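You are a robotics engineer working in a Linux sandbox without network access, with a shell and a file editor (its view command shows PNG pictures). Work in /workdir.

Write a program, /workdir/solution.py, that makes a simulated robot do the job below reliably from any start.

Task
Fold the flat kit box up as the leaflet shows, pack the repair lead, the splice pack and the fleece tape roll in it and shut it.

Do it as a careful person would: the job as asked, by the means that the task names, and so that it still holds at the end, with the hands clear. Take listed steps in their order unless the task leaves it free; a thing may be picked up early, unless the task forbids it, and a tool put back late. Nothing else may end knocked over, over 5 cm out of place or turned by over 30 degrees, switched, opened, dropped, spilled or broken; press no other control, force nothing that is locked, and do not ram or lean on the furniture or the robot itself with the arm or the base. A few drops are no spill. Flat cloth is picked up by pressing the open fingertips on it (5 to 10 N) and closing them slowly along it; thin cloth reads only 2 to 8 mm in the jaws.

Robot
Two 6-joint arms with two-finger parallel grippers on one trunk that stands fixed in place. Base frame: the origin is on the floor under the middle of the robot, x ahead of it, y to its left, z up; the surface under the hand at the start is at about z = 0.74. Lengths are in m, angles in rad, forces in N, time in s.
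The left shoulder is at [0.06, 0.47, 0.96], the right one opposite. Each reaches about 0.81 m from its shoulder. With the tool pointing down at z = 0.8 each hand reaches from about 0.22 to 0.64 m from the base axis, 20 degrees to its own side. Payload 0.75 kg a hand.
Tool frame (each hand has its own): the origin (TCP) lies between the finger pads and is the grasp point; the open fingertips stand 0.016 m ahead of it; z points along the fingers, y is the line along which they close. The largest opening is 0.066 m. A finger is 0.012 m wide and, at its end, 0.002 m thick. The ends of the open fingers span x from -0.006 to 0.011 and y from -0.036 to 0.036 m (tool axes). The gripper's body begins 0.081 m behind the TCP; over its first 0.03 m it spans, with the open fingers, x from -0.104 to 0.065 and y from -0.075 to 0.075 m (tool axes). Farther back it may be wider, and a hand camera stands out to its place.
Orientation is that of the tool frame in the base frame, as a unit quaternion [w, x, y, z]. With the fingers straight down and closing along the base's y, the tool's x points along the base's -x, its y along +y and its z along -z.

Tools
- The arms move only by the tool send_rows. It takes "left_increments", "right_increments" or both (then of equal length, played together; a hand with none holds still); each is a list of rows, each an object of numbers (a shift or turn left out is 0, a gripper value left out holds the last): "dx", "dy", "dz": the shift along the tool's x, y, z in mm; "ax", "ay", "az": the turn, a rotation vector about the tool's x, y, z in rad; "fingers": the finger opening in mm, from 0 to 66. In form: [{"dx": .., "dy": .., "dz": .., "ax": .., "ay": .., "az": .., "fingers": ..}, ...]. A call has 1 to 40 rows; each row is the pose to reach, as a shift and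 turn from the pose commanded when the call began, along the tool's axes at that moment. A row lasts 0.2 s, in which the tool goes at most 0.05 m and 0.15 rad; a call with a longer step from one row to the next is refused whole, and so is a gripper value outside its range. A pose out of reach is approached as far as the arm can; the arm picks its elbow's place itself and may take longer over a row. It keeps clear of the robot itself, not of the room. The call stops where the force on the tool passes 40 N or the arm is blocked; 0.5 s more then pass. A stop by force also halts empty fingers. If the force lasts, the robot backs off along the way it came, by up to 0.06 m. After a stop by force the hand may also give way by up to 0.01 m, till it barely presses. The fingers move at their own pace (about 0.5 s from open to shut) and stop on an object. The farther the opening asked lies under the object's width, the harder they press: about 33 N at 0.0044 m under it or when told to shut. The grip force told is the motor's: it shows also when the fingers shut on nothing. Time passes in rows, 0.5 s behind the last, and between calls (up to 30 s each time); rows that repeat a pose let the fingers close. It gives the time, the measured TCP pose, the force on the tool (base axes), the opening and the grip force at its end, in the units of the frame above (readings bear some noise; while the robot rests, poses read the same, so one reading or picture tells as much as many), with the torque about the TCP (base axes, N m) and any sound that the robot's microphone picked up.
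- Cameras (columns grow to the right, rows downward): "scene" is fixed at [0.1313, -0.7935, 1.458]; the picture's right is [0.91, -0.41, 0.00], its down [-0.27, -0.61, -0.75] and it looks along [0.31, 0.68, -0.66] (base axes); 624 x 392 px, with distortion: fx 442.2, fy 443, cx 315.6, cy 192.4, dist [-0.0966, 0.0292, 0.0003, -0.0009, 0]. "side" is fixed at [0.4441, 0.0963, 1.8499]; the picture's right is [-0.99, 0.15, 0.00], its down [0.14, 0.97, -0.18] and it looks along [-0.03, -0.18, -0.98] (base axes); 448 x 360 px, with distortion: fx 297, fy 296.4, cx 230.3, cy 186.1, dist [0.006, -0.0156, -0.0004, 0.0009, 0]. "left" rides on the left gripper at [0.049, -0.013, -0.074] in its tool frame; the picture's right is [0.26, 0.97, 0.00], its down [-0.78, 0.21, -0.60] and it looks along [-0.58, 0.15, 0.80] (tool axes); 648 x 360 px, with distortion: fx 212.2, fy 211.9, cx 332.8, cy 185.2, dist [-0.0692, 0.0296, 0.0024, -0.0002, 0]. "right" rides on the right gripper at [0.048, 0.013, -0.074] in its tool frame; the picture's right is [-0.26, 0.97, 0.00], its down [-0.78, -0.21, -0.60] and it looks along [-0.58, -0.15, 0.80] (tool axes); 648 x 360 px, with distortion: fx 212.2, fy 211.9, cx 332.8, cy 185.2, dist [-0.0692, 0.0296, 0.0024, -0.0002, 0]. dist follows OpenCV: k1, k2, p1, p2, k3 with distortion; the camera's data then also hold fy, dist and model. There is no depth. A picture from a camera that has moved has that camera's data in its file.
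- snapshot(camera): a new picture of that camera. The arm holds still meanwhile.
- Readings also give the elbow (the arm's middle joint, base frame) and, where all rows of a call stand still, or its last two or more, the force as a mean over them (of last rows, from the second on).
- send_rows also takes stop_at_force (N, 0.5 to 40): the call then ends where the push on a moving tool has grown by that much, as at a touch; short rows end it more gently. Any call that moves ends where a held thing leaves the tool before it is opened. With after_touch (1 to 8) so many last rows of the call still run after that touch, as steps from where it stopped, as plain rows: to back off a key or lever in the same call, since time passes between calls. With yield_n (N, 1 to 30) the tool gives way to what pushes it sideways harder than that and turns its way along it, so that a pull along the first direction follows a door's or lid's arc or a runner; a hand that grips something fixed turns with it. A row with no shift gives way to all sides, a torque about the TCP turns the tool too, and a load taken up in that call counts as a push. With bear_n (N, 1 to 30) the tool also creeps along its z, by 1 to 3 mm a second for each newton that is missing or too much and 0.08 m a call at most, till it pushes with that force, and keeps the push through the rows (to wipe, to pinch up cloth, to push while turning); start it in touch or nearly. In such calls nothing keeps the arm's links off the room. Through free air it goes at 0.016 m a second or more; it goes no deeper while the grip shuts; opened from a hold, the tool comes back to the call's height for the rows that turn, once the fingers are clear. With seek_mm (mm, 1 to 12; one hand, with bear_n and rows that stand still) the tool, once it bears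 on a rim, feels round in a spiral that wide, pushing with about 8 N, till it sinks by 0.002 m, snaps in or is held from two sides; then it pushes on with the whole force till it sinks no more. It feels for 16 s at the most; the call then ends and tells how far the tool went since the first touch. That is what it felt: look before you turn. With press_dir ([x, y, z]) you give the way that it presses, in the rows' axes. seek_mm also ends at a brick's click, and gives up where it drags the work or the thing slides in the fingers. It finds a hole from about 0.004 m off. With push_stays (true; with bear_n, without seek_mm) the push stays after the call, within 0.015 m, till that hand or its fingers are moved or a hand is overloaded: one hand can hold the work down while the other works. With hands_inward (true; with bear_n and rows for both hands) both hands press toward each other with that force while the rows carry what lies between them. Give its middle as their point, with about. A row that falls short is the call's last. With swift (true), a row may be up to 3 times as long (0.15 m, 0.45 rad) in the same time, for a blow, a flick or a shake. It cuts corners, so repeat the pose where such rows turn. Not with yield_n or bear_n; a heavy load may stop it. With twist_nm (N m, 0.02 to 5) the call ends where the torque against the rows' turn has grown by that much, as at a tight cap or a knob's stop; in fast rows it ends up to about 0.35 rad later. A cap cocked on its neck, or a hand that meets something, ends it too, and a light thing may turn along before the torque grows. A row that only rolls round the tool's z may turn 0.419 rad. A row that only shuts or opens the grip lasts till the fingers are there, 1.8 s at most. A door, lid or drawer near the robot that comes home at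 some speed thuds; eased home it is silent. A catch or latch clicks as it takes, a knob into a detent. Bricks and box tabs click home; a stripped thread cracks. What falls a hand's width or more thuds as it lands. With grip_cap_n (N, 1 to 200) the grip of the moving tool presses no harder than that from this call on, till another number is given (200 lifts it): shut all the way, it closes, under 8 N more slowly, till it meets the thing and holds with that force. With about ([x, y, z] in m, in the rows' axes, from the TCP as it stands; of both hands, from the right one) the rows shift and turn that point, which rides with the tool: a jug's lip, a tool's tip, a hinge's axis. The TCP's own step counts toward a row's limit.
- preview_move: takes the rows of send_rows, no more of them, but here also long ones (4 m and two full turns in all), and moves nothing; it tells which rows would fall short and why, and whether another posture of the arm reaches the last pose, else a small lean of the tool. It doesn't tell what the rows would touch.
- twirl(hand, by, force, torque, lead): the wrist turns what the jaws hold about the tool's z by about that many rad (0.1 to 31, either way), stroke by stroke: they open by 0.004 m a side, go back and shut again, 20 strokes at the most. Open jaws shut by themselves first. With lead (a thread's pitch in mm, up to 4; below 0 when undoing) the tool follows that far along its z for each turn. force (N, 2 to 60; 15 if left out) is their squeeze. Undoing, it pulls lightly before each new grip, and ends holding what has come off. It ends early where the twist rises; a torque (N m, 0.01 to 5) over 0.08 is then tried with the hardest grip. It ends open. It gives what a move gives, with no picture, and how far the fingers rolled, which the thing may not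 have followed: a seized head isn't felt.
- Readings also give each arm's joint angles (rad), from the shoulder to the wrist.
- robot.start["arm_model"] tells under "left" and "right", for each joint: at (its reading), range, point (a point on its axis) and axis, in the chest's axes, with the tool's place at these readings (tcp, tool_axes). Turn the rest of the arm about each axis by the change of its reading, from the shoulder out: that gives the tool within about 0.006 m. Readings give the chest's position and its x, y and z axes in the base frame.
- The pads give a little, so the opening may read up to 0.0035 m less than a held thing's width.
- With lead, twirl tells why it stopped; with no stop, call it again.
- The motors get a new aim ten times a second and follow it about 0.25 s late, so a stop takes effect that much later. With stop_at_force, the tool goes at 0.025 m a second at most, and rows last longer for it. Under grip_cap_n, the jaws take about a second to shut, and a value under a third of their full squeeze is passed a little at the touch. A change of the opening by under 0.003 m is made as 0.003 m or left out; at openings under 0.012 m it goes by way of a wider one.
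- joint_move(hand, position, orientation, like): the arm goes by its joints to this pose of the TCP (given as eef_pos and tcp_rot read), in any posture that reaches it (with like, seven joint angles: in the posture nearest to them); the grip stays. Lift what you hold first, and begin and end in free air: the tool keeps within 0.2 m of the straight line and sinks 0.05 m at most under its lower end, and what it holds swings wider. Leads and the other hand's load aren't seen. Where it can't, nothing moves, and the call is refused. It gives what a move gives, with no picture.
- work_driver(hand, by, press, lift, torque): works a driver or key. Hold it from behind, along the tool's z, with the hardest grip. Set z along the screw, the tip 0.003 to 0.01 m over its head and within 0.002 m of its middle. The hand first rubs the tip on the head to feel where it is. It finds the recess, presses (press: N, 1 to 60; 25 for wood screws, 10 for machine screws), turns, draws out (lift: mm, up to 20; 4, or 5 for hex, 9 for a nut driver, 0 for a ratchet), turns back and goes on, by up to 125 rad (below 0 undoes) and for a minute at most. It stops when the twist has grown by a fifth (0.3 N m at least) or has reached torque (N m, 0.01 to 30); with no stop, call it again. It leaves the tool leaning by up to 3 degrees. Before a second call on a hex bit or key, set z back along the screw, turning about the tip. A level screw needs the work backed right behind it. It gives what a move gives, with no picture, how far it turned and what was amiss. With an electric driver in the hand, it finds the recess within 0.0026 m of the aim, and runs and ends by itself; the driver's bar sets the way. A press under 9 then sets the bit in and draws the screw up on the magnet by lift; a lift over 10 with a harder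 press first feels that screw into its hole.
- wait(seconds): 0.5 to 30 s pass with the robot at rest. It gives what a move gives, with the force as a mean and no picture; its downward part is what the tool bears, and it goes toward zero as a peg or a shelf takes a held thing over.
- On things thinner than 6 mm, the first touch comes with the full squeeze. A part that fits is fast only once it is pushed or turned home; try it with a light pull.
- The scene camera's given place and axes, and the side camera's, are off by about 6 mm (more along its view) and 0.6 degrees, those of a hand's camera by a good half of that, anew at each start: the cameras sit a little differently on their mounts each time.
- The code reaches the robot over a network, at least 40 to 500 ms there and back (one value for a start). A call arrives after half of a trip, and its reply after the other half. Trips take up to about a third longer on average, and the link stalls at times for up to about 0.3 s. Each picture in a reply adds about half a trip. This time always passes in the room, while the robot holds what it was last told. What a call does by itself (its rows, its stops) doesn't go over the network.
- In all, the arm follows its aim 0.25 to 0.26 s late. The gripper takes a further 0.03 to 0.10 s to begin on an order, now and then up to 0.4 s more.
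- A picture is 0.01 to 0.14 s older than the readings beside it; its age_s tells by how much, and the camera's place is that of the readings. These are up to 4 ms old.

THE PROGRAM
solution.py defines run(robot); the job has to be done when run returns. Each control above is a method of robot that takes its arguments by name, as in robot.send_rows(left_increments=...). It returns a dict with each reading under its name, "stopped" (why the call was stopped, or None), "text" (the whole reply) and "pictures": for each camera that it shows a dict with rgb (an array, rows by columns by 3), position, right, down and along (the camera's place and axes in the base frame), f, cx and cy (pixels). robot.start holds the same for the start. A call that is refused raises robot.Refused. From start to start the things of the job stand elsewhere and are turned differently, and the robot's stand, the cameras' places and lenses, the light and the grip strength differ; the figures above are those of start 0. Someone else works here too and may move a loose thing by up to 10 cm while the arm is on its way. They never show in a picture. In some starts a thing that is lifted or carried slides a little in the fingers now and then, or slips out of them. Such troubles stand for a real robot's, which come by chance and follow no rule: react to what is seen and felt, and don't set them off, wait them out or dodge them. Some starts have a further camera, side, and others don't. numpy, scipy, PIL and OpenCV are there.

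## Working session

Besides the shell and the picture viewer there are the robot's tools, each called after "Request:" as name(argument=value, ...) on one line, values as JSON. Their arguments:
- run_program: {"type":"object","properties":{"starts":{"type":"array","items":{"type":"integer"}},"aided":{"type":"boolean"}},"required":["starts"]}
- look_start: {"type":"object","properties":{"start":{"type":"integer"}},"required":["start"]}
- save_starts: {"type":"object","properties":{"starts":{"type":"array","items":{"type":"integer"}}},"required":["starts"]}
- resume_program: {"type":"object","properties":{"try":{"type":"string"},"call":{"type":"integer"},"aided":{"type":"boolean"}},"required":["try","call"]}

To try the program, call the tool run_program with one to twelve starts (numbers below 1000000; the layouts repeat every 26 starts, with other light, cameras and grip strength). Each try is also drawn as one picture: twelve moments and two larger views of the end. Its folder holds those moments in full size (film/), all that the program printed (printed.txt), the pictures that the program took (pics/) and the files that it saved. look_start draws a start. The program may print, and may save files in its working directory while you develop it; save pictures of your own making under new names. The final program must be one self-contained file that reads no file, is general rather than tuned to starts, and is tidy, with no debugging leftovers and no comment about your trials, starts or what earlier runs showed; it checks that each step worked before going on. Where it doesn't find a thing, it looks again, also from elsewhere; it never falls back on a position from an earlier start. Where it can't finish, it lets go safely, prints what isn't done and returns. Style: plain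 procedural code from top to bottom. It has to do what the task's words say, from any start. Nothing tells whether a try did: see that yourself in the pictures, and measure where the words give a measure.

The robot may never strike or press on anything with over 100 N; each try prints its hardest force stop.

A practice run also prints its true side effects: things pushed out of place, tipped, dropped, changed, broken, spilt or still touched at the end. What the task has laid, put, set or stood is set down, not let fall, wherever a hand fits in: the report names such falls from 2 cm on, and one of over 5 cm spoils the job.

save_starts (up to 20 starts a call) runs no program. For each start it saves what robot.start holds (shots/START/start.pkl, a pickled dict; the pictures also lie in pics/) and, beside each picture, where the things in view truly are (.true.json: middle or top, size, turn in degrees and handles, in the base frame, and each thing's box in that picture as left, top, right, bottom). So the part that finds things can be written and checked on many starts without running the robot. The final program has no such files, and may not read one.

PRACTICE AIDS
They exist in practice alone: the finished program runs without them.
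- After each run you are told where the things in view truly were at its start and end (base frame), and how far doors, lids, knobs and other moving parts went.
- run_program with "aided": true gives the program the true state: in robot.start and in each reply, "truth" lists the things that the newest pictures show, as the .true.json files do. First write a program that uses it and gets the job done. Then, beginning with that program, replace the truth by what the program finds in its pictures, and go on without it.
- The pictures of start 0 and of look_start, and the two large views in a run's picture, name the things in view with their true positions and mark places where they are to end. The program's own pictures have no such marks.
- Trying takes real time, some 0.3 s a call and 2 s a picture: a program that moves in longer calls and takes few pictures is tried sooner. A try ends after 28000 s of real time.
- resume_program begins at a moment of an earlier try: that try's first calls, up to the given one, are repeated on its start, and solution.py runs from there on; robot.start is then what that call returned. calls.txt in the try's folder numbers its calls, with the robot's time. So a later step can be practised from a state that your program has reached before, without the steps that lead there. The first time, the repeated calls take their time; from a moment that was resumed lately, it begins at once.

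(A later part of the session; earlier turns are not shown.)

Request:
resume_program(try="021_start0", call=23, aided=true)

```text
start 0: the program ran to its end; ended at 739 s after 394 calls; force stops 3, the hardest at 43 N; side effects: none; picture: runs/028_start0/film.png
truly, at the start (base frame, m): flat kit box middle [0.423, -0.054, 0.741], turned -179.0 degrees; repair lead middle [0.415, 0.324, 0.75], turned -129.0 degrees; flat kit box inside top [0.423, -0.056, 0.743], turned -179.0 degrees; splice pack middle [0.558, 0.316, 0.751], turned 127.0 degrees; fleece tape roll middle [0.518, -0.493, 0.749], turned 78.0 degrees; flat kit box inner wall middle [0.42, 0.126, 0.741], turned to 0.0 degrees (shut 90.0, open 0.0); flat kit box wall top middle [0.42, 0.099, 0.741], turned to -0.0 degrees (shut 90.0, open 0.0); flat kit box front wall middle [0.421, 0.072, 0.741], turned to -0.0 degrees (shut 90.0, open 0.0); flat kit box right front ear middle [0.295, 0.071, 0.741], turned to -0.0 degrees (shut 90.0, open 0.0); flat kit box left front ear middle [0.546, 0.076, 0.741], turned to -0.0 degrees (shut 90.0, open 0.0); flat kit box right back ear middle [0.3, -0.182, 0.741], turned to 0.0 degrees (shut 90.0, open 0.0); flat kit box right side middle [0.297, -0.057, 0.741], turned to 0.0 degrees (shut 90.0, open 0.0); flat kit box back wall middle [0.426, -0.18, 0.741], turned to -0.0 degrees (shut 90.0, open 0.0); flat kit box right lid wing middle [0.312, -0.306, 0.741], turned to 0.0 degrees (shut 90.0, open 0.0); flat kit box left side middle [0.549, -0.052, 0.741], turned to 0.0 degrees (shut 90.0, open 0.0); flat kit box lid middle [0.428, -0.3, 0.741], turned to 0.0 degrees (shut 90.0, open 0.0)
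truly, at the end (base frame, m): flat kit box middle [0.362, 0.026, 0.741], turned 176.0 degrees; repair lead middle [0.415, 0.324, 0.75], turned -129.0 degrees; flat kit box inside top [0.362, 0.025, 0.743], turned 176.0 degrees; splice pack middle [0.558, 0.316, 0.751], turned 127.0 degrees; fleece tape roll middle [0.518, -0.493, 0.749], turned 78.0 degrees; flat kit box back wall middle [0.354, -0.099, 0.741], turned to -0.0 degrees (shut 90.0, open 0.0); flat kit box right back ear middle [0.247, -0.091, 0.765], turned to 0.0 degrees (shut 90.0, open 0.0); flat kit box wall top middle [0.373, 0.179, 0.742], turned to -0.1 degrees (shut 90.0, open 0.0); flat kit box inner wall middle [0.375, 0.206, 0.742], turned to 0.0 degrees (shut 90.0, open 0.0); flat kit box front wall middle [0.371, 0.152, 0.742], turned to 0.1 degrees (shut 90.0, open 0.0); flat kit box lid middle [0.345, -0.219, 0.741], turned to 0.0 degrees (shut 90.0, open 0.0); flat kit box right front ear middle [0.264, 0.161, 0.765], turned to -0.9 degrees (shut 90.0, open 0.0); flat kit box left back ear middle [0.477, -0.107, 0.749], turned to 0.2 degrees (shut 90.0, open 0.0); flat kit box left lid wing middle [0.446, -0.23, 0.76], turned to 78.1 degrees (shut 90.0, open 0.0); flat kit box left front ear middle [0.495, 0.145, 0.749], turned to 0.0 degrees (shut 90.0, open 0.0); flat kit box right lid wing middle [0.235, -0.215, 0.755], turned to 46.5 degrees (shut 90.0, open 0.0)
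truly, parts that move: flat kit box inner wall turns from 90 (shut) to 0 (open) degrees: 0 at the start, 0 to 0.2 on the way, 0 at the end; flat kit box wall top turns from 90 (shut) to 0 (open) degrees: -0 at the start, -0.2 to -0 on the way, -0.1 at the end; flat kit box front wall turns from 90 (shut) to 0 (open) degrees: -0 at the start, -0.1 to 0.9 on the way, 0.1 at the end; flat kit box right front ear turns from 90 (shut) to 0 (open) degrees: -0 at the start, -1.4 to -0 on the way, -0.9 at the end; flat kit box left front ear turns from 90 (shut) to 0 (open) degrees: -0 at the start, -0 to 0.2 on the way, 0 at the end; flat kit box right back ear turns from 90 (shut) to 0 (open) degrees: 0 at the start, 0 to 0.1 on the way, 0 at the end; flat kit box right side turns from 90 (shut) to 0 (open) degrees: 0 at the start, 0 to 133 on the way, 78.3 at the end; flat kit box back wall turns from 90 (shut) to 0 (open) degrees: -0 at the start, -1 to 0.1 on the way, -0 at the end

fit #135 q0.63 402 46 183.3 d9 1 0.3 fasi 19/20
fit #137 q0.63 401 47 183.5 d8 2 0.5 fasi 19/20
  prise #150 w38.7 g0 F18
fit #153 q0.64 399 42 183.3 d9 0 0.3 fasi 17/19
fit #155 q0.63 399 44 183.4 d9 2 0.4 fasi 18/19
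  prise #168 w38.7 g0 F19
fit #171 q0.63 398 42 183.0 d9 2 -0.0 fasi 18/20
fit #173 q0.64 397 42 183.0 d8 2 -0.0 fasi 19/20
  prise #186 w38.7 g0 F19
fit #189 q0.64 395 40 183.0 d9 2 0.0 fasi 19/20
far side False
fit #192 q0.62 395 41 183.1 d9 3 0.1 nesi 79/78 fasi 36/20?
fit #195 q0.71 395 40 183.2 d9 2 0.2
  prise #204 w36.9 g16 F33
  call 205 stopped in row 2 (right hand): force at 43 N 
  rock 36.6 #209 w35.3 g18 F32
  rock 32.5 #215 w22.0 g12 F33
fit #218 q0.57 396 41 183.2 d8 3 0.2 newi 48/46
fit #220 q0.70 396 41 183.2 d8 3 0.2 newi 47/46
  prise #227 w29.1 g0 F24
fit #230 q0.60 392 38 182.3 d9 3 0.3 newi 49/47
fit #232 q0.70 392 37 182.4 d9 2 0.4 newi 48/47
  prise #238 w29.8 g0 F26
fit #241 q0.58 389 37 182.1 d8 3 0.1 newi 49/47
fit #243 q0.68 389 36 182.3 d8 2 0.3 newi 48/47
  prise #249 w29.8 g0 F25
fit #252 q0.59 386 34 181.6 d9 3 -0.4 newi 49/47
fit #254 q0.66 385 32 181.8 d8 1 -0.2 newi 48/47
  prise #261 w29.5 g0 F24
fit #264 q0.58 381 32 181.2 d8 3 0.2 newi 50/47
fit #266 q0.63 382 32 181.4 d9 3 0.4 newi 49/47
  prise #273 w29.1 g0 F25
fit #276 q0.52 379 31 180.7 d9 2 -0.3 newi 49/47
near wing False
fit #278 q0.45 382 33 180.3 d12 4 -0.7
  prise #291 w29.1 g0 F11
fit #294 q0.42 380 31 179.4 d14 1 0.4 fawi 39/0
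fit #296 q0.44 382 32 178.9 d16 2 -0.1 fawi 35/0
  prise #306 w29.5 g0 F12
fit #309 q0.43 378 29 178.4 d15 1 0.4 fawi 38/0
fit #311 q0.46 377 29 178.2 d14 1 0.2 fawi 36/0
  prise #317 w30.1 g0 F12
fit #320 q0.42 376 27 177.7 d15 0 0.7 fawi 39/2
fit #322 q0.45 375 28 177.5 d14 1 0.5 fawi 35/2
  prise #330 w36.3 g17 F17
  rock 35.0 #336 w28.8 g20 F32
  rock 25.1 #345 w16.1 g19 F33
  rock 1.9 #358 w1.9 g26 F21
fit #361 q0.52 379 19 176.8 d15 0 0.8 fawi 88/78
far wing True
fit #363 q0.50 376 22 176.5 d12 3 0.5
  prise #370 w36.9 g16 F32
  call 371 stopped in row 2 (right hand): force at 42 N 
  call 376 stopped in row 12 (right hand): force at 40 N 
  rock 33.8 #376 w42.2 g0 F10
fit #379 q0.47 370 25 176.5 d6 -1 0.5 fl 40/27
fit #381 q0.48 376 28 176.3 d12 2 0.3 fl 27/27
  prise #390 w36.0 g12 F31
  rock 31.6 #397 w24.8 g13 F33
  rock 5.3 #409 w1.9 g33 F22
fit #412 q0.36 377 29 175.8 d15 3 -0.2 fl 76/79
flap True
fit #415 q0.60 371 27 176.0 d9 1 -0.0 newi 46/46 fawi 78/78 fl 52/79?
end #417 Flw=78 Nlw=46 |362 26 741 176 t0
```

```bash
cd /workdir; ls src; wc -l src/*.py; cat b.sh
```

```text
cal.py
dev.py
e1.py
e10.py
e2.py
e3.py
e4.py
e5.py
e6.py
e7.py
e8.py
e9.py
fold.py
geo.py
lib0.py
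mot.py
mot0.py
trk.py
vis0.py
  182 src/cal.py
   73 src/dev.py
   16 src/e1.py
   10 src/e10.py
   28 src/e2.py
   15 src/e3.py
   23 src/e4.py
   28 src/e5.py
   35 src/e6.py
   28 src/e7.py
    9 src/e8.py
   15 src/e9.py
  157 src/fold.py
  111 src/geo.py
   71 src/lib0.py
  173 src/mot.py
   76 src/mot0.py
  152 src/trk.py
   44 src/vis0.py
 1246 total
#!/bin/bash
cd /workdir; cat src/geo.py src/cal.py src/mot.py src/trk.py src/fold.py src/dev.py "$@" > solution.py; python3 -m py_compile solution.py
```

```bash
cd /workdir; cat src/geo.py src/mot.py
```

```text
import pickle, time
import re
import cv2
import numpy as np
from scipy import ndimage as ndi
from scipy.spatial.transform import Rotation as Rot

HANDS = ('left', 'right')
SIGN = {'left': -1.0, 'right': 1.0}
SHOULDER = {'left': np.array([0.06, 0.47, 0.96]), 'right': np.array([0.06, -0.47, 0.96])}
TABLE = 0.74
CARD = 0.003
W = {}
LOG = []
np.set_printoptions(suppress=True, linewidth=200, precision=2)


def vec(*a):
    return np.array(a, float)


def unit(v):
    return np.asarray(v, float) / np.linalg.norm(v)


def rv(v):
    return cv2.Rodrigues(np.asarray(v, float))[0]


def rx(a):
    return rv([a, 0, 0])


def ry(a):
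    return rv([0, a, 0])


def rz(a):
    return rv([0, 0, a])


def rotvec(R):
    return Rot.from_matrix(R).as_rotvec()


def fk(h, q):
    s = SIGN[h]
    upper = rz(s * q[0]) @ ry(q[1])
    fore = upper @ ry(q[2])
    wrist = fore @ rz(s * q[3]) @ ry(q[4])
    return SHOULDER[h] + upper @ [0.06, 0, 0.3] + fore[:, 2] * 0.3 + wrist[:, 2] * 0.1997, wrist @ rz(s * q[5])


def ik(h, p, R):
    s = SIGN[h]
    w = p - R[:, 2] * 0.1997 - SHOULDER[h]
    upper, knee = np.hypot(0.06, 0.3), np.arctan2(0.06, 0.3)
    heading = np.arctan2(w[1], w[0])
    bend = np.arccos(np.clip((w @ w - upper ** 2 - 0.09) / (0.6 * upper), -1, 1))
    lean = np.arctan2(np.hypot(w[0], w[1]), w[2]) - np.arctan2(0.3 * np.sin(bend), upper + 0.3 * np.cos(bend))
    M = (rz(heading) @ ry(lean + bend)).T @ R
    return vec(s * heading, lean - knee, bend + knee, s * np.arctan2(M[1, 2], M[0, 2]),
               np.arccos(np.clip(M[2, 2], -1, 1)), s * np.arctan2(M[2, 1], -M[2, 0]))


def stretch(h, p, R):
    return np.linalg.norm(p - R[:, 2] * 0.1997 - SHOULDER[h])


def read(h, r=None):
    r = r or W['now']
    q = r[h + '_tcp_rot']
    return np.array(r[h + '_eef_pos']), Rot.from_quat([q[1], q[2], q[3], q[0]]).as_matrix()


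def read_joints(h, r=None):
    return np.array((r or W['now'])[h + '_joint angles'])[[0, 1, 3, 4, 5, 6]]


def project(pic, q):
    z = np.maximum(q[..., 2], 1e-3)
    x, y = q[..., 0] / z, q[..., 1] / z
    k1, k2, p1, p2, k3 = pic['dist']
    r2 = np.minimum(x * x + y * y, 6)
    g = 1 + r2 * (k1 + r2 * (k2 + r2 * k3))
    return np.stack([pic['f'] * (x * g + 2 * p1 * x * y + p2 * (r2 + 2 * x * x)) + pic['cx'],
                     pic['fy'] * (y * g + p1 * (r2 + 2 * y * y) + 2 * p2 * x * y) + pic['cy']], -1)


def unproject(pic, uv):
    K = np.array([[pic['f'], 0, pic['cx']], [0, pic['fy'], pic['cy']], [0, 0, 1]])
    xy = cv2.undistortPointsIter(np.reshape(uv, (-1, 1, 2)).astype(float), K, np.array(pic['dist'], float),
                                 None, None, (3, 30, 1e-9)).reshape(-1, 2)
    return np.c_[xy, np.ones(len(xy))]


def in_view(pic, q, uv, border=3):
    rows, cols = pic['rgb'].shape[:2]
    return ((q[..., 2] > 0.02) & (np.hypot(q[..., 0], q[..., 1]) < 2.3 * q[..., 2]) & (uv[..., 0] > border)
            & (uv[..., 0] < cols - 1 - border) & (uv[..., 1] > border) & (uv[..., 1] < rows - 1 - border))


def sample(image, uv):
    uv = uv.astype(np.float32)
    return cv2.remap(image, uv[..., 0], uv[..., 1], cv2.INTER_LINEAR, borderMode=cv2.BORDER_REPLICATE)


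def jacobian(h, q):
    p, R = fk(h, q)
    moved = [fk(h, q + e * 1e-5) for e in np.eye(6)]
    return np.array([np.r_[p1 - p, rotvec(R1 @ R.T)] for p1, R1 in moved]).T * 1e5
TIP = vec(0.0035, 0, 0.016)
LAG = np.array([[4, 28, 10, 4, 6, 4], [-4, -12, -10, -4, -4, -4]]) / 1e3
UP = vec(0, 0, 1)
STIFFNESS = vec(200, 260, 280, 100, 100, 20)


def aim(z, x):
    z = unit(z)
    y = unit(np.cross(z, x))
    return np.c_[np.cross(y, z), y, z]


def send(paths, **options):
    """Plays the hands' poses; a stop because card gave way between the fingers only interrupts them."""
    count = max(len(path) for path in paths.values())
    paths = {h: path + path[-1:] * (count - len(path)) for h, path in paths.items()}
    while any(paths.values()):
        args = {}
        for h, path in paths.items():
            p0, R0 = W['cmd'][h]
            rows = [np.r_[R0.T @ (p - p0) * 1e3, rotvec(R0.T @ R), fingers] for p, R, fingers in path[:40]]
            args[h + '_increments'] = [dict(zip(('dx', 'dy', 'dz', 'ax', 'ay', 'az', 'fingers'), map(float, row))) for row in rows]
            W['cmd'][h] = path[:40][-1][:2]
        r = W['now'] = W['robot'].send_rows(**args, **options)
        note_move(r, options)
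        if not r['stopped'] and 'out of reach' not in r['text']:
            paths = {h: path[40:] for h, path in paths.items()}
            continue
        W['cmd'].update({h: read(h) for h in paths})
        gave = re.search(r'row (\d+).*left the tool', r['stopped'] or '')
        if not gave or W['load']:
            for h in paths:
                W['push'][h], W['aim'][h] = np.zeros(3), (*tip(h), W['aim'][h][2])
            return False
        for h, path in paths.items():
            rest = path[min(int(gave[1]), len(path) - 1):]
            paths[h] = [blend((*read(h), rest[0][2]), rest[0], t) for t in (0.35, 0.7)] + rest
    return True


def tip(h):
    p, R = fk(h, bent(h, read_joints(h), W['cal'][h]))
    return p + R @ TIP, R


def motor_joints(h, p, R):
    q = ik(h, p - R @ TIP, R)
    return 2 * q - bent(h, q - W['cal'][h][:6], W['cal'][h]) - W['cal'][h][:6]


def blend(a, b, t):
    return a[0] + (b[0] - a[0]) * t, rv(rotvec(b[1] @ a[1].T) * t) @ a[1], a[2] + (b[2] - a[2]) * t


def between(a, b, step, turn):
    n = int(max(np.linalg.norm(b[0] - a[0]) / step, np.linalg.norm(rotvec(b[1] @ a[1].T)) / turn)) + 1
    return [blend(a, b, t) for t in np.arange(1, n + 1) / n]


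def strain(h, q, force):
    """How far each joint's aim must lead for the fingertips to exert this force."""
    return jacobian(h, q).T @ np.r_[force, np.cross(fk(h, q)[1] @ TIP, force)] / STIFFNESS if force.any() else 0


def follow(routes, step=0.025, turn=0.1, push=None, **options):
    """Moves the fingertips through poses (place, axes, opening in mm), leading each joint by its friction."""
    paths, before = {}, {h: read_joints(h) for h in routes}
    for h, route in routes.items():
        path, last, sent = [], W['aim'][h], (*W['cmd'][h], W['aim'][h][2])
        q0 = motor_joints(h, *last[:2])
        q0 = q0 + strain(h, q0, W['push'][h])
        W['push'][h] = (push or {}).get(h, W['push'][h])
        for goal in route:
            goal = (goal[0], last[1] if goal[1] is None else goal[1], last[2] if goal[2] is None else goal[2])
            for p, R, fingers in between(last, goal, step, turn):
                q = motor_joints(h, p, R)
                q = q + strain(h, q, W['push'][h])
                way = W['way'][h] = np.clip(W['way'][h] + (q - q0) / 0.002, -1, 1)
                lag = W['lag'][h]
                pose = (*fk(h, q - (lag[0] * (1 - way) + lag[1] * (1 + way)) / 2), fingers)
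                path += between(sent, pose, 0.048, 0.145)
                q0, sent = q, pose
            last = goal
        paths[h], W['aim'][h] = path, last
    done = send(paths, **options)
    W['moved'] = {h: read_joints(h) - before[h] for h in routes}
    return done


def learn_lag(h):
    seen = read_joints(h) - ik(h, *W['cmd'][h])
    lag, way = W['lag'][h], W['way'][h]
    for j in range(6):
        side = int(way[j] > 0)
        sliding = abs(way[j]) > 0.99 and W['moved'][h][j] * way[j] > 0.002
        if sliding or (seen[j] - lag[side, j]) * way[j] < 0:
            lag[side, j] += 0.8 * (np.clip(seen[j], LAG[side, j] - 0.02, LAG[side, j] + 0.02) - lag[side, j])


def miss_by(h):
    return tip(h)[0] - W['aim'][h][0]


def settle(hands, within=0.0015, tries=4):
    """Corrects the hands in free air until they stand where they were sent."""
    for attempt in range(tries + 1):
        for h in hands:
            learn_lag(h)
        hands = [h for h in hands if np.linalg.norm(miss_by(h)) > within]
        if not hands or attempt == tries:
            return
        for h in hands:
            short = motor_joints(h, *W['aim'][h][:2]) - read_joints(h)
            W['way'][h] = np.where(np.abs(short) > 0.0015, np.sign(short), W['way'][h])
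        follow({h: [W['aim'][h]] for h in hands})


def move(h, p, R=None, fingers=None, within=None, **options):
    done = follow({h: [(p, R, fingers)]}, **options)
    if within and done:
        settle([h], within)
    return done


def snap(name):
    r = W['robot'].snapshot(camera=name)
    note_snap(name, r)
    return prepare(r['pictures'][name], name, W['now'])


def begin(robot):
    W['robot'], W['now'] = robot, robot.start
    W['cal'] = {n: np.zeros(14 if n in HANDS else 6) for n in dict.fromkeys((*HANDS, *robot.start.get('pictures', ())))}
    W['cmd'] = {h: read(h) for h in HANDS}
    W['aim'] = {h: (*tip(h), W['now'][h + '_grip_width'] * 1e3) for h in HANDS}
    W['push'] = {h: np.zeros(3) for h in HANDS}
    W['way'] = {h: np.zeros(6) for h in HANDS}
    W['lag'] = {h: LAG.copy() for h in HANDS}
    W['fold'], W['load'] = dict.fromkeys(NAMES[1:], 0.0), None


def take_sides():
    lid_way = rz(W['box'][2])[:, 1]
    W['far'] = 1.0 if rz(W['box'][2])[0, 0] > 0 else -1.0
    return ('left', 'right') if lid_way[1] < 0 else ('right', 'left')


def way(a, b, z):
    return rz(W['box'][2]) @ vec(a * W['far'], b, z)


def at(a, b, z):
    """A place in mm from the middle of the box floor: a away from the robot, b toward the lid, z over the bench."""
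    return way(a, b, z) / 1e3 + [W['box'][0], W['box'][1], TABLE]


def local(p):
    return rz(W['box'][2]).T @ (p - [W['box'][0], W['box'][1], TABLE]) * 1e3 * [W['far'], 1, 1]


def tool(lean_a, lean_b, side):
    """Tool axes whose fingers point down, leaning by degrees toward +a and +b, the camera at bearing side (0: +a, 90: +b)."""
    t = np.radians([lean_a, lean_b, side])
    return aim(way(np.tan(t[0]), np.tan(t[1]), -1), way(np.cos(t[2]), np.sin(t[2]), 0))


def by_finger(p, R, toward, opening):
    """The pose that puts the tip of the finger on the side toward at p."""
    return p - R[:, 1] * np.sign(R[:, 1] @ toward) * opening / 2e3, R, opening


def bear(h, force):
    return follow({h: [W['aim'][h]]}, push={h: np.array(force, float)})
```

```bash
cd /workdir; cat src/cal.py src/trk.py
```

```text
HALF = [(0, -201.7), (38, -201.7), (39.5, -204.7), (71, -204.7), (72.5, -201.7), (96.2, -201.7), (99, -156.2),
        (99, -149.5), (102.5, -149.5), (102.5, -101.5), (104.5, -101.5), (104.5, -157.2), (137.9, -157.2),
        (147.9, -138.1), (147.9, -98.2), (149.9, -98.2), (149.9, 98.2), (147.9, 98.2), (147.9, 136.1),
        (137.9, 155.5), (104.5, 155.5), (104.5, 101.5), (102.5, 101.5), (102.5, 149.7), (98.5, 149.7), (98.5, 157.7),
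        (111.2, 162.9), (122.7, 175.1), (137.3, 200.7), (137.3, 322.4), (98.2, 338.1), (98.2, 343.3), (93, 343.3),
        (80.8, 384.7), (0, 384.7)]
OUTLINE = np.array(HALF + [(-x, y) for x, y in HALF[-2:0:-1]]) / 1e3
HAND_SPREAD = np.r_[0.02, 0.01, 0.01, 0.035, 0.035, 0.035, 0.005, 0.005, 0.003, 0.003, 0.005, [0.004] * 3]
NUDGE_SPREAD = np.r_[[0.0006] * 3, [0.002] * 3]
MOUNT = {'left': (-0.5438, -0.4179, 1.2643), 'right': (-0.4483, -0.5822, 1.7595)}
FINGER_SHAPES = np.array([[[-9.0, 35.0, -4.0], [-1.6, 33.0, 16.0], [8.7, 33.1, 16.1], [12.4, 42.8, -4.0]],
                          [[-7.6, 34.1, -4.0], [-1.7, 32.9, 16.0], [8.5, 32.9, 16.0], [12.7, 41.0, -4.0]]]) / 1e3
FIXED_SPREAD = np.r_[0.006, 0.006, 0.012, [0.01] * 3]


def outline_samples():
    points, normals = [], []
    for a, b in zip(OUTLINE, np.roll(OUTLINE, -1, 0)):
        length = np.linalg.norm(b - a)
        if length < 0.008 or (0.1 < abs(a[0]) < 0.106 and a[0] == b[0]):
            continue
        t = (b - a) / length
        for s in np.linspace(0.002, length - 0.002, max(2, int(length / 0.005))):
            points.append([*(a + t * s), CARD])
            normals.append([t[1], -t[0], 0])
    return np.array(points), np.array(normals)


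def prepare(pic, name, r):
    u, _, vt = np.linalg.svd(np.array([pic['right'], pic['down'], pic['along']], float).T)
    pic = dict(pic, name=name, told=(np.array(pic['position'], float), u @ vt), nudge=np.zeros(6))
    if name in HANDS:
        pic['q'] = read_joints(name, r)
        pic['opening'] = r[name + '_grip_width']
    rgb = cv2.GaussianBlur(pic['rgb'].astype(np.float32), (0, 0), 0.6)
    pic['red'], pic['value'] = rgb[..., 0].copy(), rgb.max(2)
    pic['warm'] = (rgb[..., 0] - rgb[..., 2]) / (rgb[..., 0] + rgb[..., 2] + 30)
    return pic


def bent(h, q, cal):
    load = vec(0, np.sin(q[1] + 0.2) + 0.7 * np.sin(q[1] + q[2]) - 1.3, np.sin(q[1] + q[2]) - 0.9, 0, 0, 0)
    return q + cal[:6] + load * vec(0, cal[6], cal[7], 0, 0, 0)


def mount(h, cal):
    R = rv(MOUNT[h])
    return vec(0.0487, 0.013 * SIGN[h], -0.0742) + R @ cal[-6:-3], R @ rv(cal[-3:])


def camera(pic, cal=None, nudge=None):
    name = pic['name']
    cal = W['cal'][name] if cal is None else cal
    nudge = pic['nudge'] if nudge is None else nudge
    if name in HANDS:
        (p, R), (c, M) = fk(name, bent(name, pic['q'], cal)), mount(name, cal)
        c, R = p + R @ c, R @ M
    else:
        c, R = pic['told']
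        c, R = c + R @ cal[:3], R @ rv(cal[3:])
    return c + nudge[:3], rv(nudge[3:]) @ R


def finger_edges(h, opening):
    points, ahead = [], []
    for shape, side in zip(FINGER_SHAPES, (SIGN[h], -SIGN[h])):
        g = (shape + [0, opening / 2 - 0.033, 0]) * [1, side, 1]
        for a, b, count in zip(g, g[1:], (8, 5, 8)):
            for t in np.linspace(0.17, 0.85, count):
                points.append(a + (b - a) * t)
                ahead.append(unit(b - a) * side)
    return np.array(points), np.array(ahead)


def finger_targets(pic, cal, reach):
    points, ahead = finger_edges(pic['name'], pic['opening'])
    c, R = mount(pic['name'], cal)
    uv = project(pic, (points - c) @ R)
    along = project(pic, (points + ahead * 1e-3 - c) @ R) - uv
    n = along[:, ::-1] * [1, -1] / np.linalg.norm(along, axis=1)[:, None]
    s = np.arange(-reach - 2, reach + 2.01, 0.5)
    value = sample(pic['value'], uv[:, None] + n[:, None] * s[None, :, None])
    ok, shift = peak((value[:, 6:-2] - value[:, 2:-6]) * (value[:, :-8] < 70), s[4:-4], 20)
    return points[ok], (uv + n * shift[:, None])[ok], n[ok]


def peak(rise, s, least):
    k = np.argmax(rise * (1 - 0.3 * np.abs(s) / s[-1]), 1)
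    i = np.arange(len(k))
    ok = (rise[i, k] > least) & (k > 0) & (k < len(s) - 1)
    k = np.clip(k, 1, len(s) - 2)
    a, b, c = rise[i, k - 1], rise[i, k], rise[i, k + 1]
    return ok, s[k] + (s[1] - s[0]) * np.clip(0.5 * (a - c) / np.minimum(a - 2 * b + c, -1e-6), -1, 1)


def placed(box, points):
    return points @ rz(box[2]).T + [box[0], box[1], TABLE]


def find_blank(pics):
    step = 0.005
    X, Y = np.meshgrid(np.arange(-0.1, 1.0, step), np.arange(-0.8, 0.8, step))
    grid = np.stack([X, Y, 0 * X + TABLE], -1)
    votes = np.zeros(X.shape, np.float32)
    for pic in pics:
        c, R = camera(pic)
        q = (grid - c) @ R
        uv = project(pic, q)
        warm, red = sample(pic['warm'], uv), sample(pic['red'], uv)
        votes += in_view(pic, q, uv) * (1.0 * ((warm > 0.1) & (red > 90)) - (warm < -0.12))
    best = (-1e9, None)
    for yaw in np.radians(np.arange(0, 360, 2)):
        shape = np.zeros((181, 181), np.uint8)
        corners = (OUTLINE - [0, 0.09]) @ rz(yaw)[:2, :2].T / step + 90
        cv2.fillPoly(shape, [np.round(corners * 16).astype(np.int32)], 1, shift=4)
        pattern = 3.0 * shape - 2.0 * cv2.dilate(shape, np.ones((9, 9)))
        score = cv2.matchTemplate(votes, pattern.astype(np.float32), cv2.TM_CCORR) / shape.sum()
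        i, j = np.unravel_index(score.argmax(), score.shape)
        if score[i, j] > best[0]:
            best = (score[i, j], vec(X[i + 90, j + 90] + 0.09 * np.sin(yaw), Y[i + 90, j + 90] - 0.09 * np.cos(yaw), yaw))
    return best[1] if best[0] > 0.3 else None


def edge_targets(pic, cam, points, normals, reach):
    c, R = cam
    q = (points - c) @ R
    uv = project(pic, q)
    along = project(pic, (points + np.cross([0, 0, 1e-3], normals) - c) @ R) - uv
    n = along[:, ::-1] * [1, -1] / (np.linalg.norm(along, axis=1)[:, None] + 1e-9)
    n *= np.sign(((project(pic, (points + normals * 1e-3 - c) @ R) - uv) * n).sum(1))[:, None]
    s = np.arange(-reach - 4, reach + 4.01, 0.5)
    line = uv[:, None] + n[:, None] * s[None, :, None]
    warm, red = sample(pic['warm'], line), sample(pic['red'], line)
    drop = (red[:, 6:-10] - red[:, 10:-6]) * (warm[:, :-16] > 0.07) * (warm[:, 16:] < -0.04)
    ok, shift = peak(drop, s[8:-8], 12)
    return ok & in_view(pic, q, uv, 5), uv + n * shift[:, None], n


def linearise(miss, y):
    r = miss(y)
    return r, np.stack([miss(y + e * 1e-5) - r for e in np.eye(len(y))], 1) * 1e5


def calibrate(pics, reaches):
    names = list(W['cal'])
    spread = np.concatenate([[0.05, 0.05, 0.2]] + [HAND_SPREAD if n in HANDS else FIXED_SPREAD for n in names]
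                            + [NUDGE_SPREAD * (1 if p['name'] in HANDS else 0.01) for p in pics])
    ends = 3 + np.cumsum([0] + [len(W['cal'][n]) for n in names])
    x = np.concatenate([W['box']] + [W['cal'][n] for n in names] + [p['nudge'] for p in pics])
    mean = np.r_[x[:3], np.zeros(len(x) - 3)]
    points, normals = outline_samples()
    for reach in reaches:
        A, b, misses = np.diag(spread ** -2.0), (mean - x) / spread ** 2, []
        for i, pic in enumerate(pics):
            k = names.index(pic['name'])
            own = np.r_[0:3, ends[k]:ends[k + 1], ends[-1] + 6 * i + np.arange(6)]
            y = x[own]
            span = reach if pic['name'] in HANDS else max(3, reach / 3)
            ok, target, n = edge_targets(pic, camera(pic, y[3:-6], y[-6:]), placed(y, points), normals @ rz(y[2]).T, span)
            if pic['name'] in HANDS:
                tips, tip_target, tip_n = finger_targets(pic, y[3:-6], min(reach, 16))

            def miss(y):
                c, R = camera(pic, y[3:-6], y[-6:])
                r = ((project(pic, (placed(y, points[ok]) - c) @ R) - target[ok]) * n[ok]).sum(1)
                if pic['name'] in HANDS:
                    c, R = mount(pic['name'], y[3:-6])
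                    r = np.r_[r, ((project(pic, (tips - c) @ R) - tip_target) * tip_n).sum(1)]
                return r
            if ok.sum() < 20:
                continue
            r, J = linearise(miss, y)
            w = 1 / (1 + (r / max(0.6, span / 5)) ** 2) / max(1.5, span / 2) ** 2
            A[np.ix_(own, own)] += J.T @ (J * w[:, None])
            b[own] -= J.T @ (w * r)
            misses.append((pic['name'], int(ok.sum()), round(float(np.median(np.abs(r))), 2)))
        x = x + np.linalg.solve(A, b)
    W['box'] = x[:3]
    W['cal'] = {n: x[ends[k]:ends[k + 1]] for k, n in enumerate(names)}
    for pic, nudge in zip(pics, x[ends[-1]:].reshape(-1, 6)):
        pic['nudge'] = nudge
    return misses


def both(half):
    return half + [(-a, b) for a, b in half[::-1]]


# Each panel of the blank, in mm: the panel it hangs on, its crease's distance from the floor's middle,
# the way it lies from that crease, and its outline.
PANELS = {
    'floor': (None, 0, (0, 0), both([(101.5, -101.5), (101.5, 101.5)])),
    'front': ('floor', 101.5, (0, -1), both([(102.5, -101.5), (102.5, -149.5)])),
    'top': ('front', 149.5, (0, -1), both([(99, -149.5), (99, -156.2)])),
    'inner': ('top', 156.2, (0, -1), both([(99, -156.2), (96.2, -201.7), (72.5, -201.7), (71, -204.7), (39.5, -204.7), (38, -201.7)])),
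    'back': ('floor', 101.5, (0, 1), both([(102.5, 101.5), (102.5, 149.7)])),
    'lid': ('back', 149.7, (0, 1), both([(98.3, 149.7), (98.3, 342.7)])),
    'flap': ('lid', 342.7, (0, 1), both([(93, 342.7), (80.8, 384.7)]))}
for side, s in (('near', -1), ('far', 1)):
    PANELS[side + ' side'] = ('floor', 101.5, (s, 0), np.array([(101.5, -98.2), (149.9, -98.2), (149.9, 98.2), (101.5, 98.2)]) * [s, 1])
    PANELS[side + ' front ear'] = (side + ' side', 98.2, (0, -1), np.array(
        [(104.5, -98.2), (104.5, -157.2), (137.9, -157.2), (147.9, -138.1), (147.9, -98.2)]) * [s, 1])
    PANELS[side + ' back ear'] = (side + ' side', 98.2, (0, 1), np.array(
        [(104.5, 98.2), (104.5, 155.5), (137.9, 155.5), (147.9, 136.1), (147.9, 98.2)]) * [s, 1])
    PANELS[side + ' wing'] = ('lid', 97, (s, 0), np.array(
        [(97, 157.7), (98.5, 157.7), (111.2, 162.9), (122.7, 175.1), (137.3, 200.7), (137.3, 322.4), (97, 338.5)]) * [s, 1])
NAMES = list(PANELS)
SLOT = np.array([(38, -96.8), (73, -96.8), (73, -92.8), (38, -92.8)])


def panel_samples():
    """Points along the panels' edges, their outward normals and their panels; and a map of the flat blank's panels."""
    points, normals, owners, chart = [], [], [], np.full((1300, 700), -1, np.int16)
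    shapes = [(k, np.array(PANELS[name][3], float), 1) for k, name in enumerate(NAMES)]
    for k, corners, solid in shapes + [(0, SLOT * [s, 1], -1) for s in (1, -1)]:
        cv2.fillPoly(chart, [np.round(corners * 2 + [350, 450]).astype(np.int32)], k if solid > 0 else -1)
        turning = solid * np.sign(cv2.contourArea(corners.astype(np.float32), True))
        for a, b in zip(corners, np.roll(corners, -1, 0)):
            length = np.linalg.norm(b - a)
            t = (b - a) / length
            for s in np.linspace(3, length - 3, max(2, int(length / 6))) if length > 10 else ():
                points.append([*(a + t * s), 0])
                normals.append(vec(t[1], -t[0], 0) * turning)
                owners.append(k)
    return np.array(points), np.array(normals), np.array(owners), chart


EDGE_POINTS, EDGE_NORMALS, EDGE_OWNERS, CHART = panel_samples()


def frames(state):
    """For each panel the turn and shift that take its flat mid-plane (mm) to its place in the room (m)."""
    turns, shifts = [rz(state[2]) * [W['far'], 1, 1] / 1e3], [vec(state[0], state[1], TABLE + CARD / 2)]
    for name, angle in zip(NAMES[1:], state[3:]):
        parent, distance, out = PANELS[name][:3]
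        out, k = vec(*out, 0), NAMES.index(parent)
        R = (np.eye(3) + (np.cos(angle) - 1) * (np.outer(out, out) + np.outer(UP, UP))
             + np.sin(angle) * (np.outer(UP, out) - np.outer(out, UP)))
        shifts.append(shifts[k] + turns[k] @ (out - R @ out) * distance)
        turns.append(turns[k] @ R)
    return np.array(turns), np.array(shifts)


def box_state():
    return np.r_[W['box'], np.radians([W['fold'][name] for name in NAMES[1:]])]


def in_room(state, points, owners):
    turns, shifts = frames(state)
    return np.einsum('nij,nj->ni', turns[owners], points) + shifts[owners]


def first_hit(state, eye, targets):
    """Which panel a ray from the eye to each target meets first (-1: none), and at what share of the way."""
    turns, shifts = frames(state)
    start = np.einsum('kji,kj->ki', turns, eye - shifts) * 1e6
    ray = np.einsum('kji,nj->nki', turns, targets - eye) * 1e6
    share = -start[:, 2] / np.where(np.abs(ray[..., 2]) < 1e-9, 1e-9, ray[..., 2])
    spot = np.clip((start[:, :2] + ray[..., :2] * share[..., None]) * 2 + [350.5, 450.5], 0, [699, 1299]).astype(int)
    share = np.where((CHART[spot[..., 1], spot[..., 0]] == np.arange(len(NAMES))) & (share > 0), share, np.inf)
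    return np.where(np.isfinite(share.min(1)), share.argmin(1), -1), share.min(1)


def visible_edges(pic, state):
    """The edge points that the picture should show, their pixels and normals, and whether card lies behind them."""
    c, R = camera(pic)
    middle = in_room(state, EDGE_POINTS, EDGE_OWNERS)
    ahead = in_room(state, EDGE_POINTS + np.cross(UP, EDGE_NORMALS), EDGE_OWNERS) - middle
    across = np.cross(ahead, middle - c)
    across /= np.linalg.norm(across, axis=1)[:, None] + 1e-12
    flat = np.einsum('nji,nj->ni', frames(state)[0][EDGE_OWNERS], across) * 1e3
    facing = (flat * EDGE_NORMALS).sum(1)
    across, flat = across * np.sign(facing)[:, None], flat * np.sign(facing)[:, None]
    points = EDGE_POINTS + np.outer(np.sign(flat[:, 2]), UP) * 1.5
    rim = in_room(state, points, EDGE_OWNERS)
    q = (rim - c) @ R
    uv = project(pic, q)
    along = project(pic, (rim + ahead - c) @ R) - uv
    n = along[:, ::-1] * [1, -1] / (np.linalg.norm(along, axis=1)[:, None] + 1e-9)
    n *= np.sign(((project(pic, (rim + across * 1e-3 - c) @ R) - uv) * n).sum(1))[:, None]
    behind, share = first_hit(state, c, middle + across * 0.0025)
    seen = in_view(pic, q, uv, 5) & (first_hit(state, c, middle)[1] > 0.985) & (share > 1.08)
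    return points[seen], EDGE_OWNERS[seen], uv[seen], n[seen], behind[seen] >= 0


def edge_strength(pic, uv, n, on_card, reach):
    """How much the picture looks like the card's edge at each step along the normals."""
    s = np.arange(-reach - 4, reach + 4.01, 0.5)
    line = uv[:, None] + n[:, None] * s[None, :, None]
    warm, shade = sample(pic['warm'], line), np.log(sample(pic['red'], line) + 20)
    card = np.maximum(warm[:, :-16], warm[:, 4:-12]) > 0.07
    against_bench = (warm[:, 6:-10] - warm[:, 10:-6]) * (np.minimum(warm[:, 12:-4], warm[:, 16:]) < 0.04) * (sample(pic['value'], line)[:, 16:] > 45)
    against_card = 0.5 * np.abs(shade[:, 6:-10] - shade[:, 10:-6]) * (warm[:, 16:] > 0.07)
    return np.where(on_card[:, None], against_card, against_bench) * card, s[8:-8]


def fit_box(pics, loose=(), reaches=(14, 9, 5, 3), drift=1.0):
    """Fits the box's place and its creases' angles to the edges in the pictures; loose creases may have moved far."""
    state = mean = box_state()
    spread = np.r_[0.01 * drift, 0.01 * drift, 0.05 * drift, [0.3 if name in loose else 0.01 for name in NAMES[1:]]]
    for reach in reaches:
        A, b, found, wanted = np.diag(spread ** -2.0), (mean - state) / spread ** 2, 0, 1
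        for pic in pics:
            points, owners, uv, n, on_card = visible_edges(pic, state)
            if len(points) < 10:
                continue
            ok, shift = peak(*edge_strength(pic, uv, n, on_card, reach), 0.07)
            if ok.sum() < 10:
                continue
            c, R = camera(pic)
            target = (uv + n * shift[:, None])[ok]
            r, J = linearise(lambda y: ((project(pic, (in_room(y, points[ok], owners[ok]) - c) @ R) - target) * n[ok]).sum(1), state)
            w = np.where(on_card[ok], 0.3, 1) / (1 + (r / max(1, reach / 4)) ** 2) / max(2, reach / 2) ** 2
            A, b = A + J.T @ (J * w[:, None]), b - J.T @ (w * r)
            found, wanted = found + (np.abs(r) < 2).sum(), wanted + len(points)
        state = state + np.linalg.solve(A, b)
    W['box'], W['fold'] = state[:3], dict(zip(NAMES[1:], np.degrees(state[3:])))
    return found / wanted


def find_fold(pics, name, low, high):
    """Sets a crease to the angle at which its panel's edges agree best with the pictures."""
    family = [k for k, other in enumerate(NAMES) if other == name or PANELS[other][0] == name]
    angles, scores = np.arange(low, high + 1, 2.0), []
    for W['fold'][name] in angles:
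        scores.append(0)
        for pic in pics:
            points, owners, uv, n, on_card = visible_edges(pic, box_state())
            own = np.isin(owners, family)
            if own.any():
                strength = edge_strength(pic, uv[own], n[own], on_card[own], 2)[0].max(1)
                scores[-1] += (np.minimum(strength, 0.2) - 0.03).sum()
    W['fold'][name] = angles[np.argmax(scores)]
    return max(scores)
```

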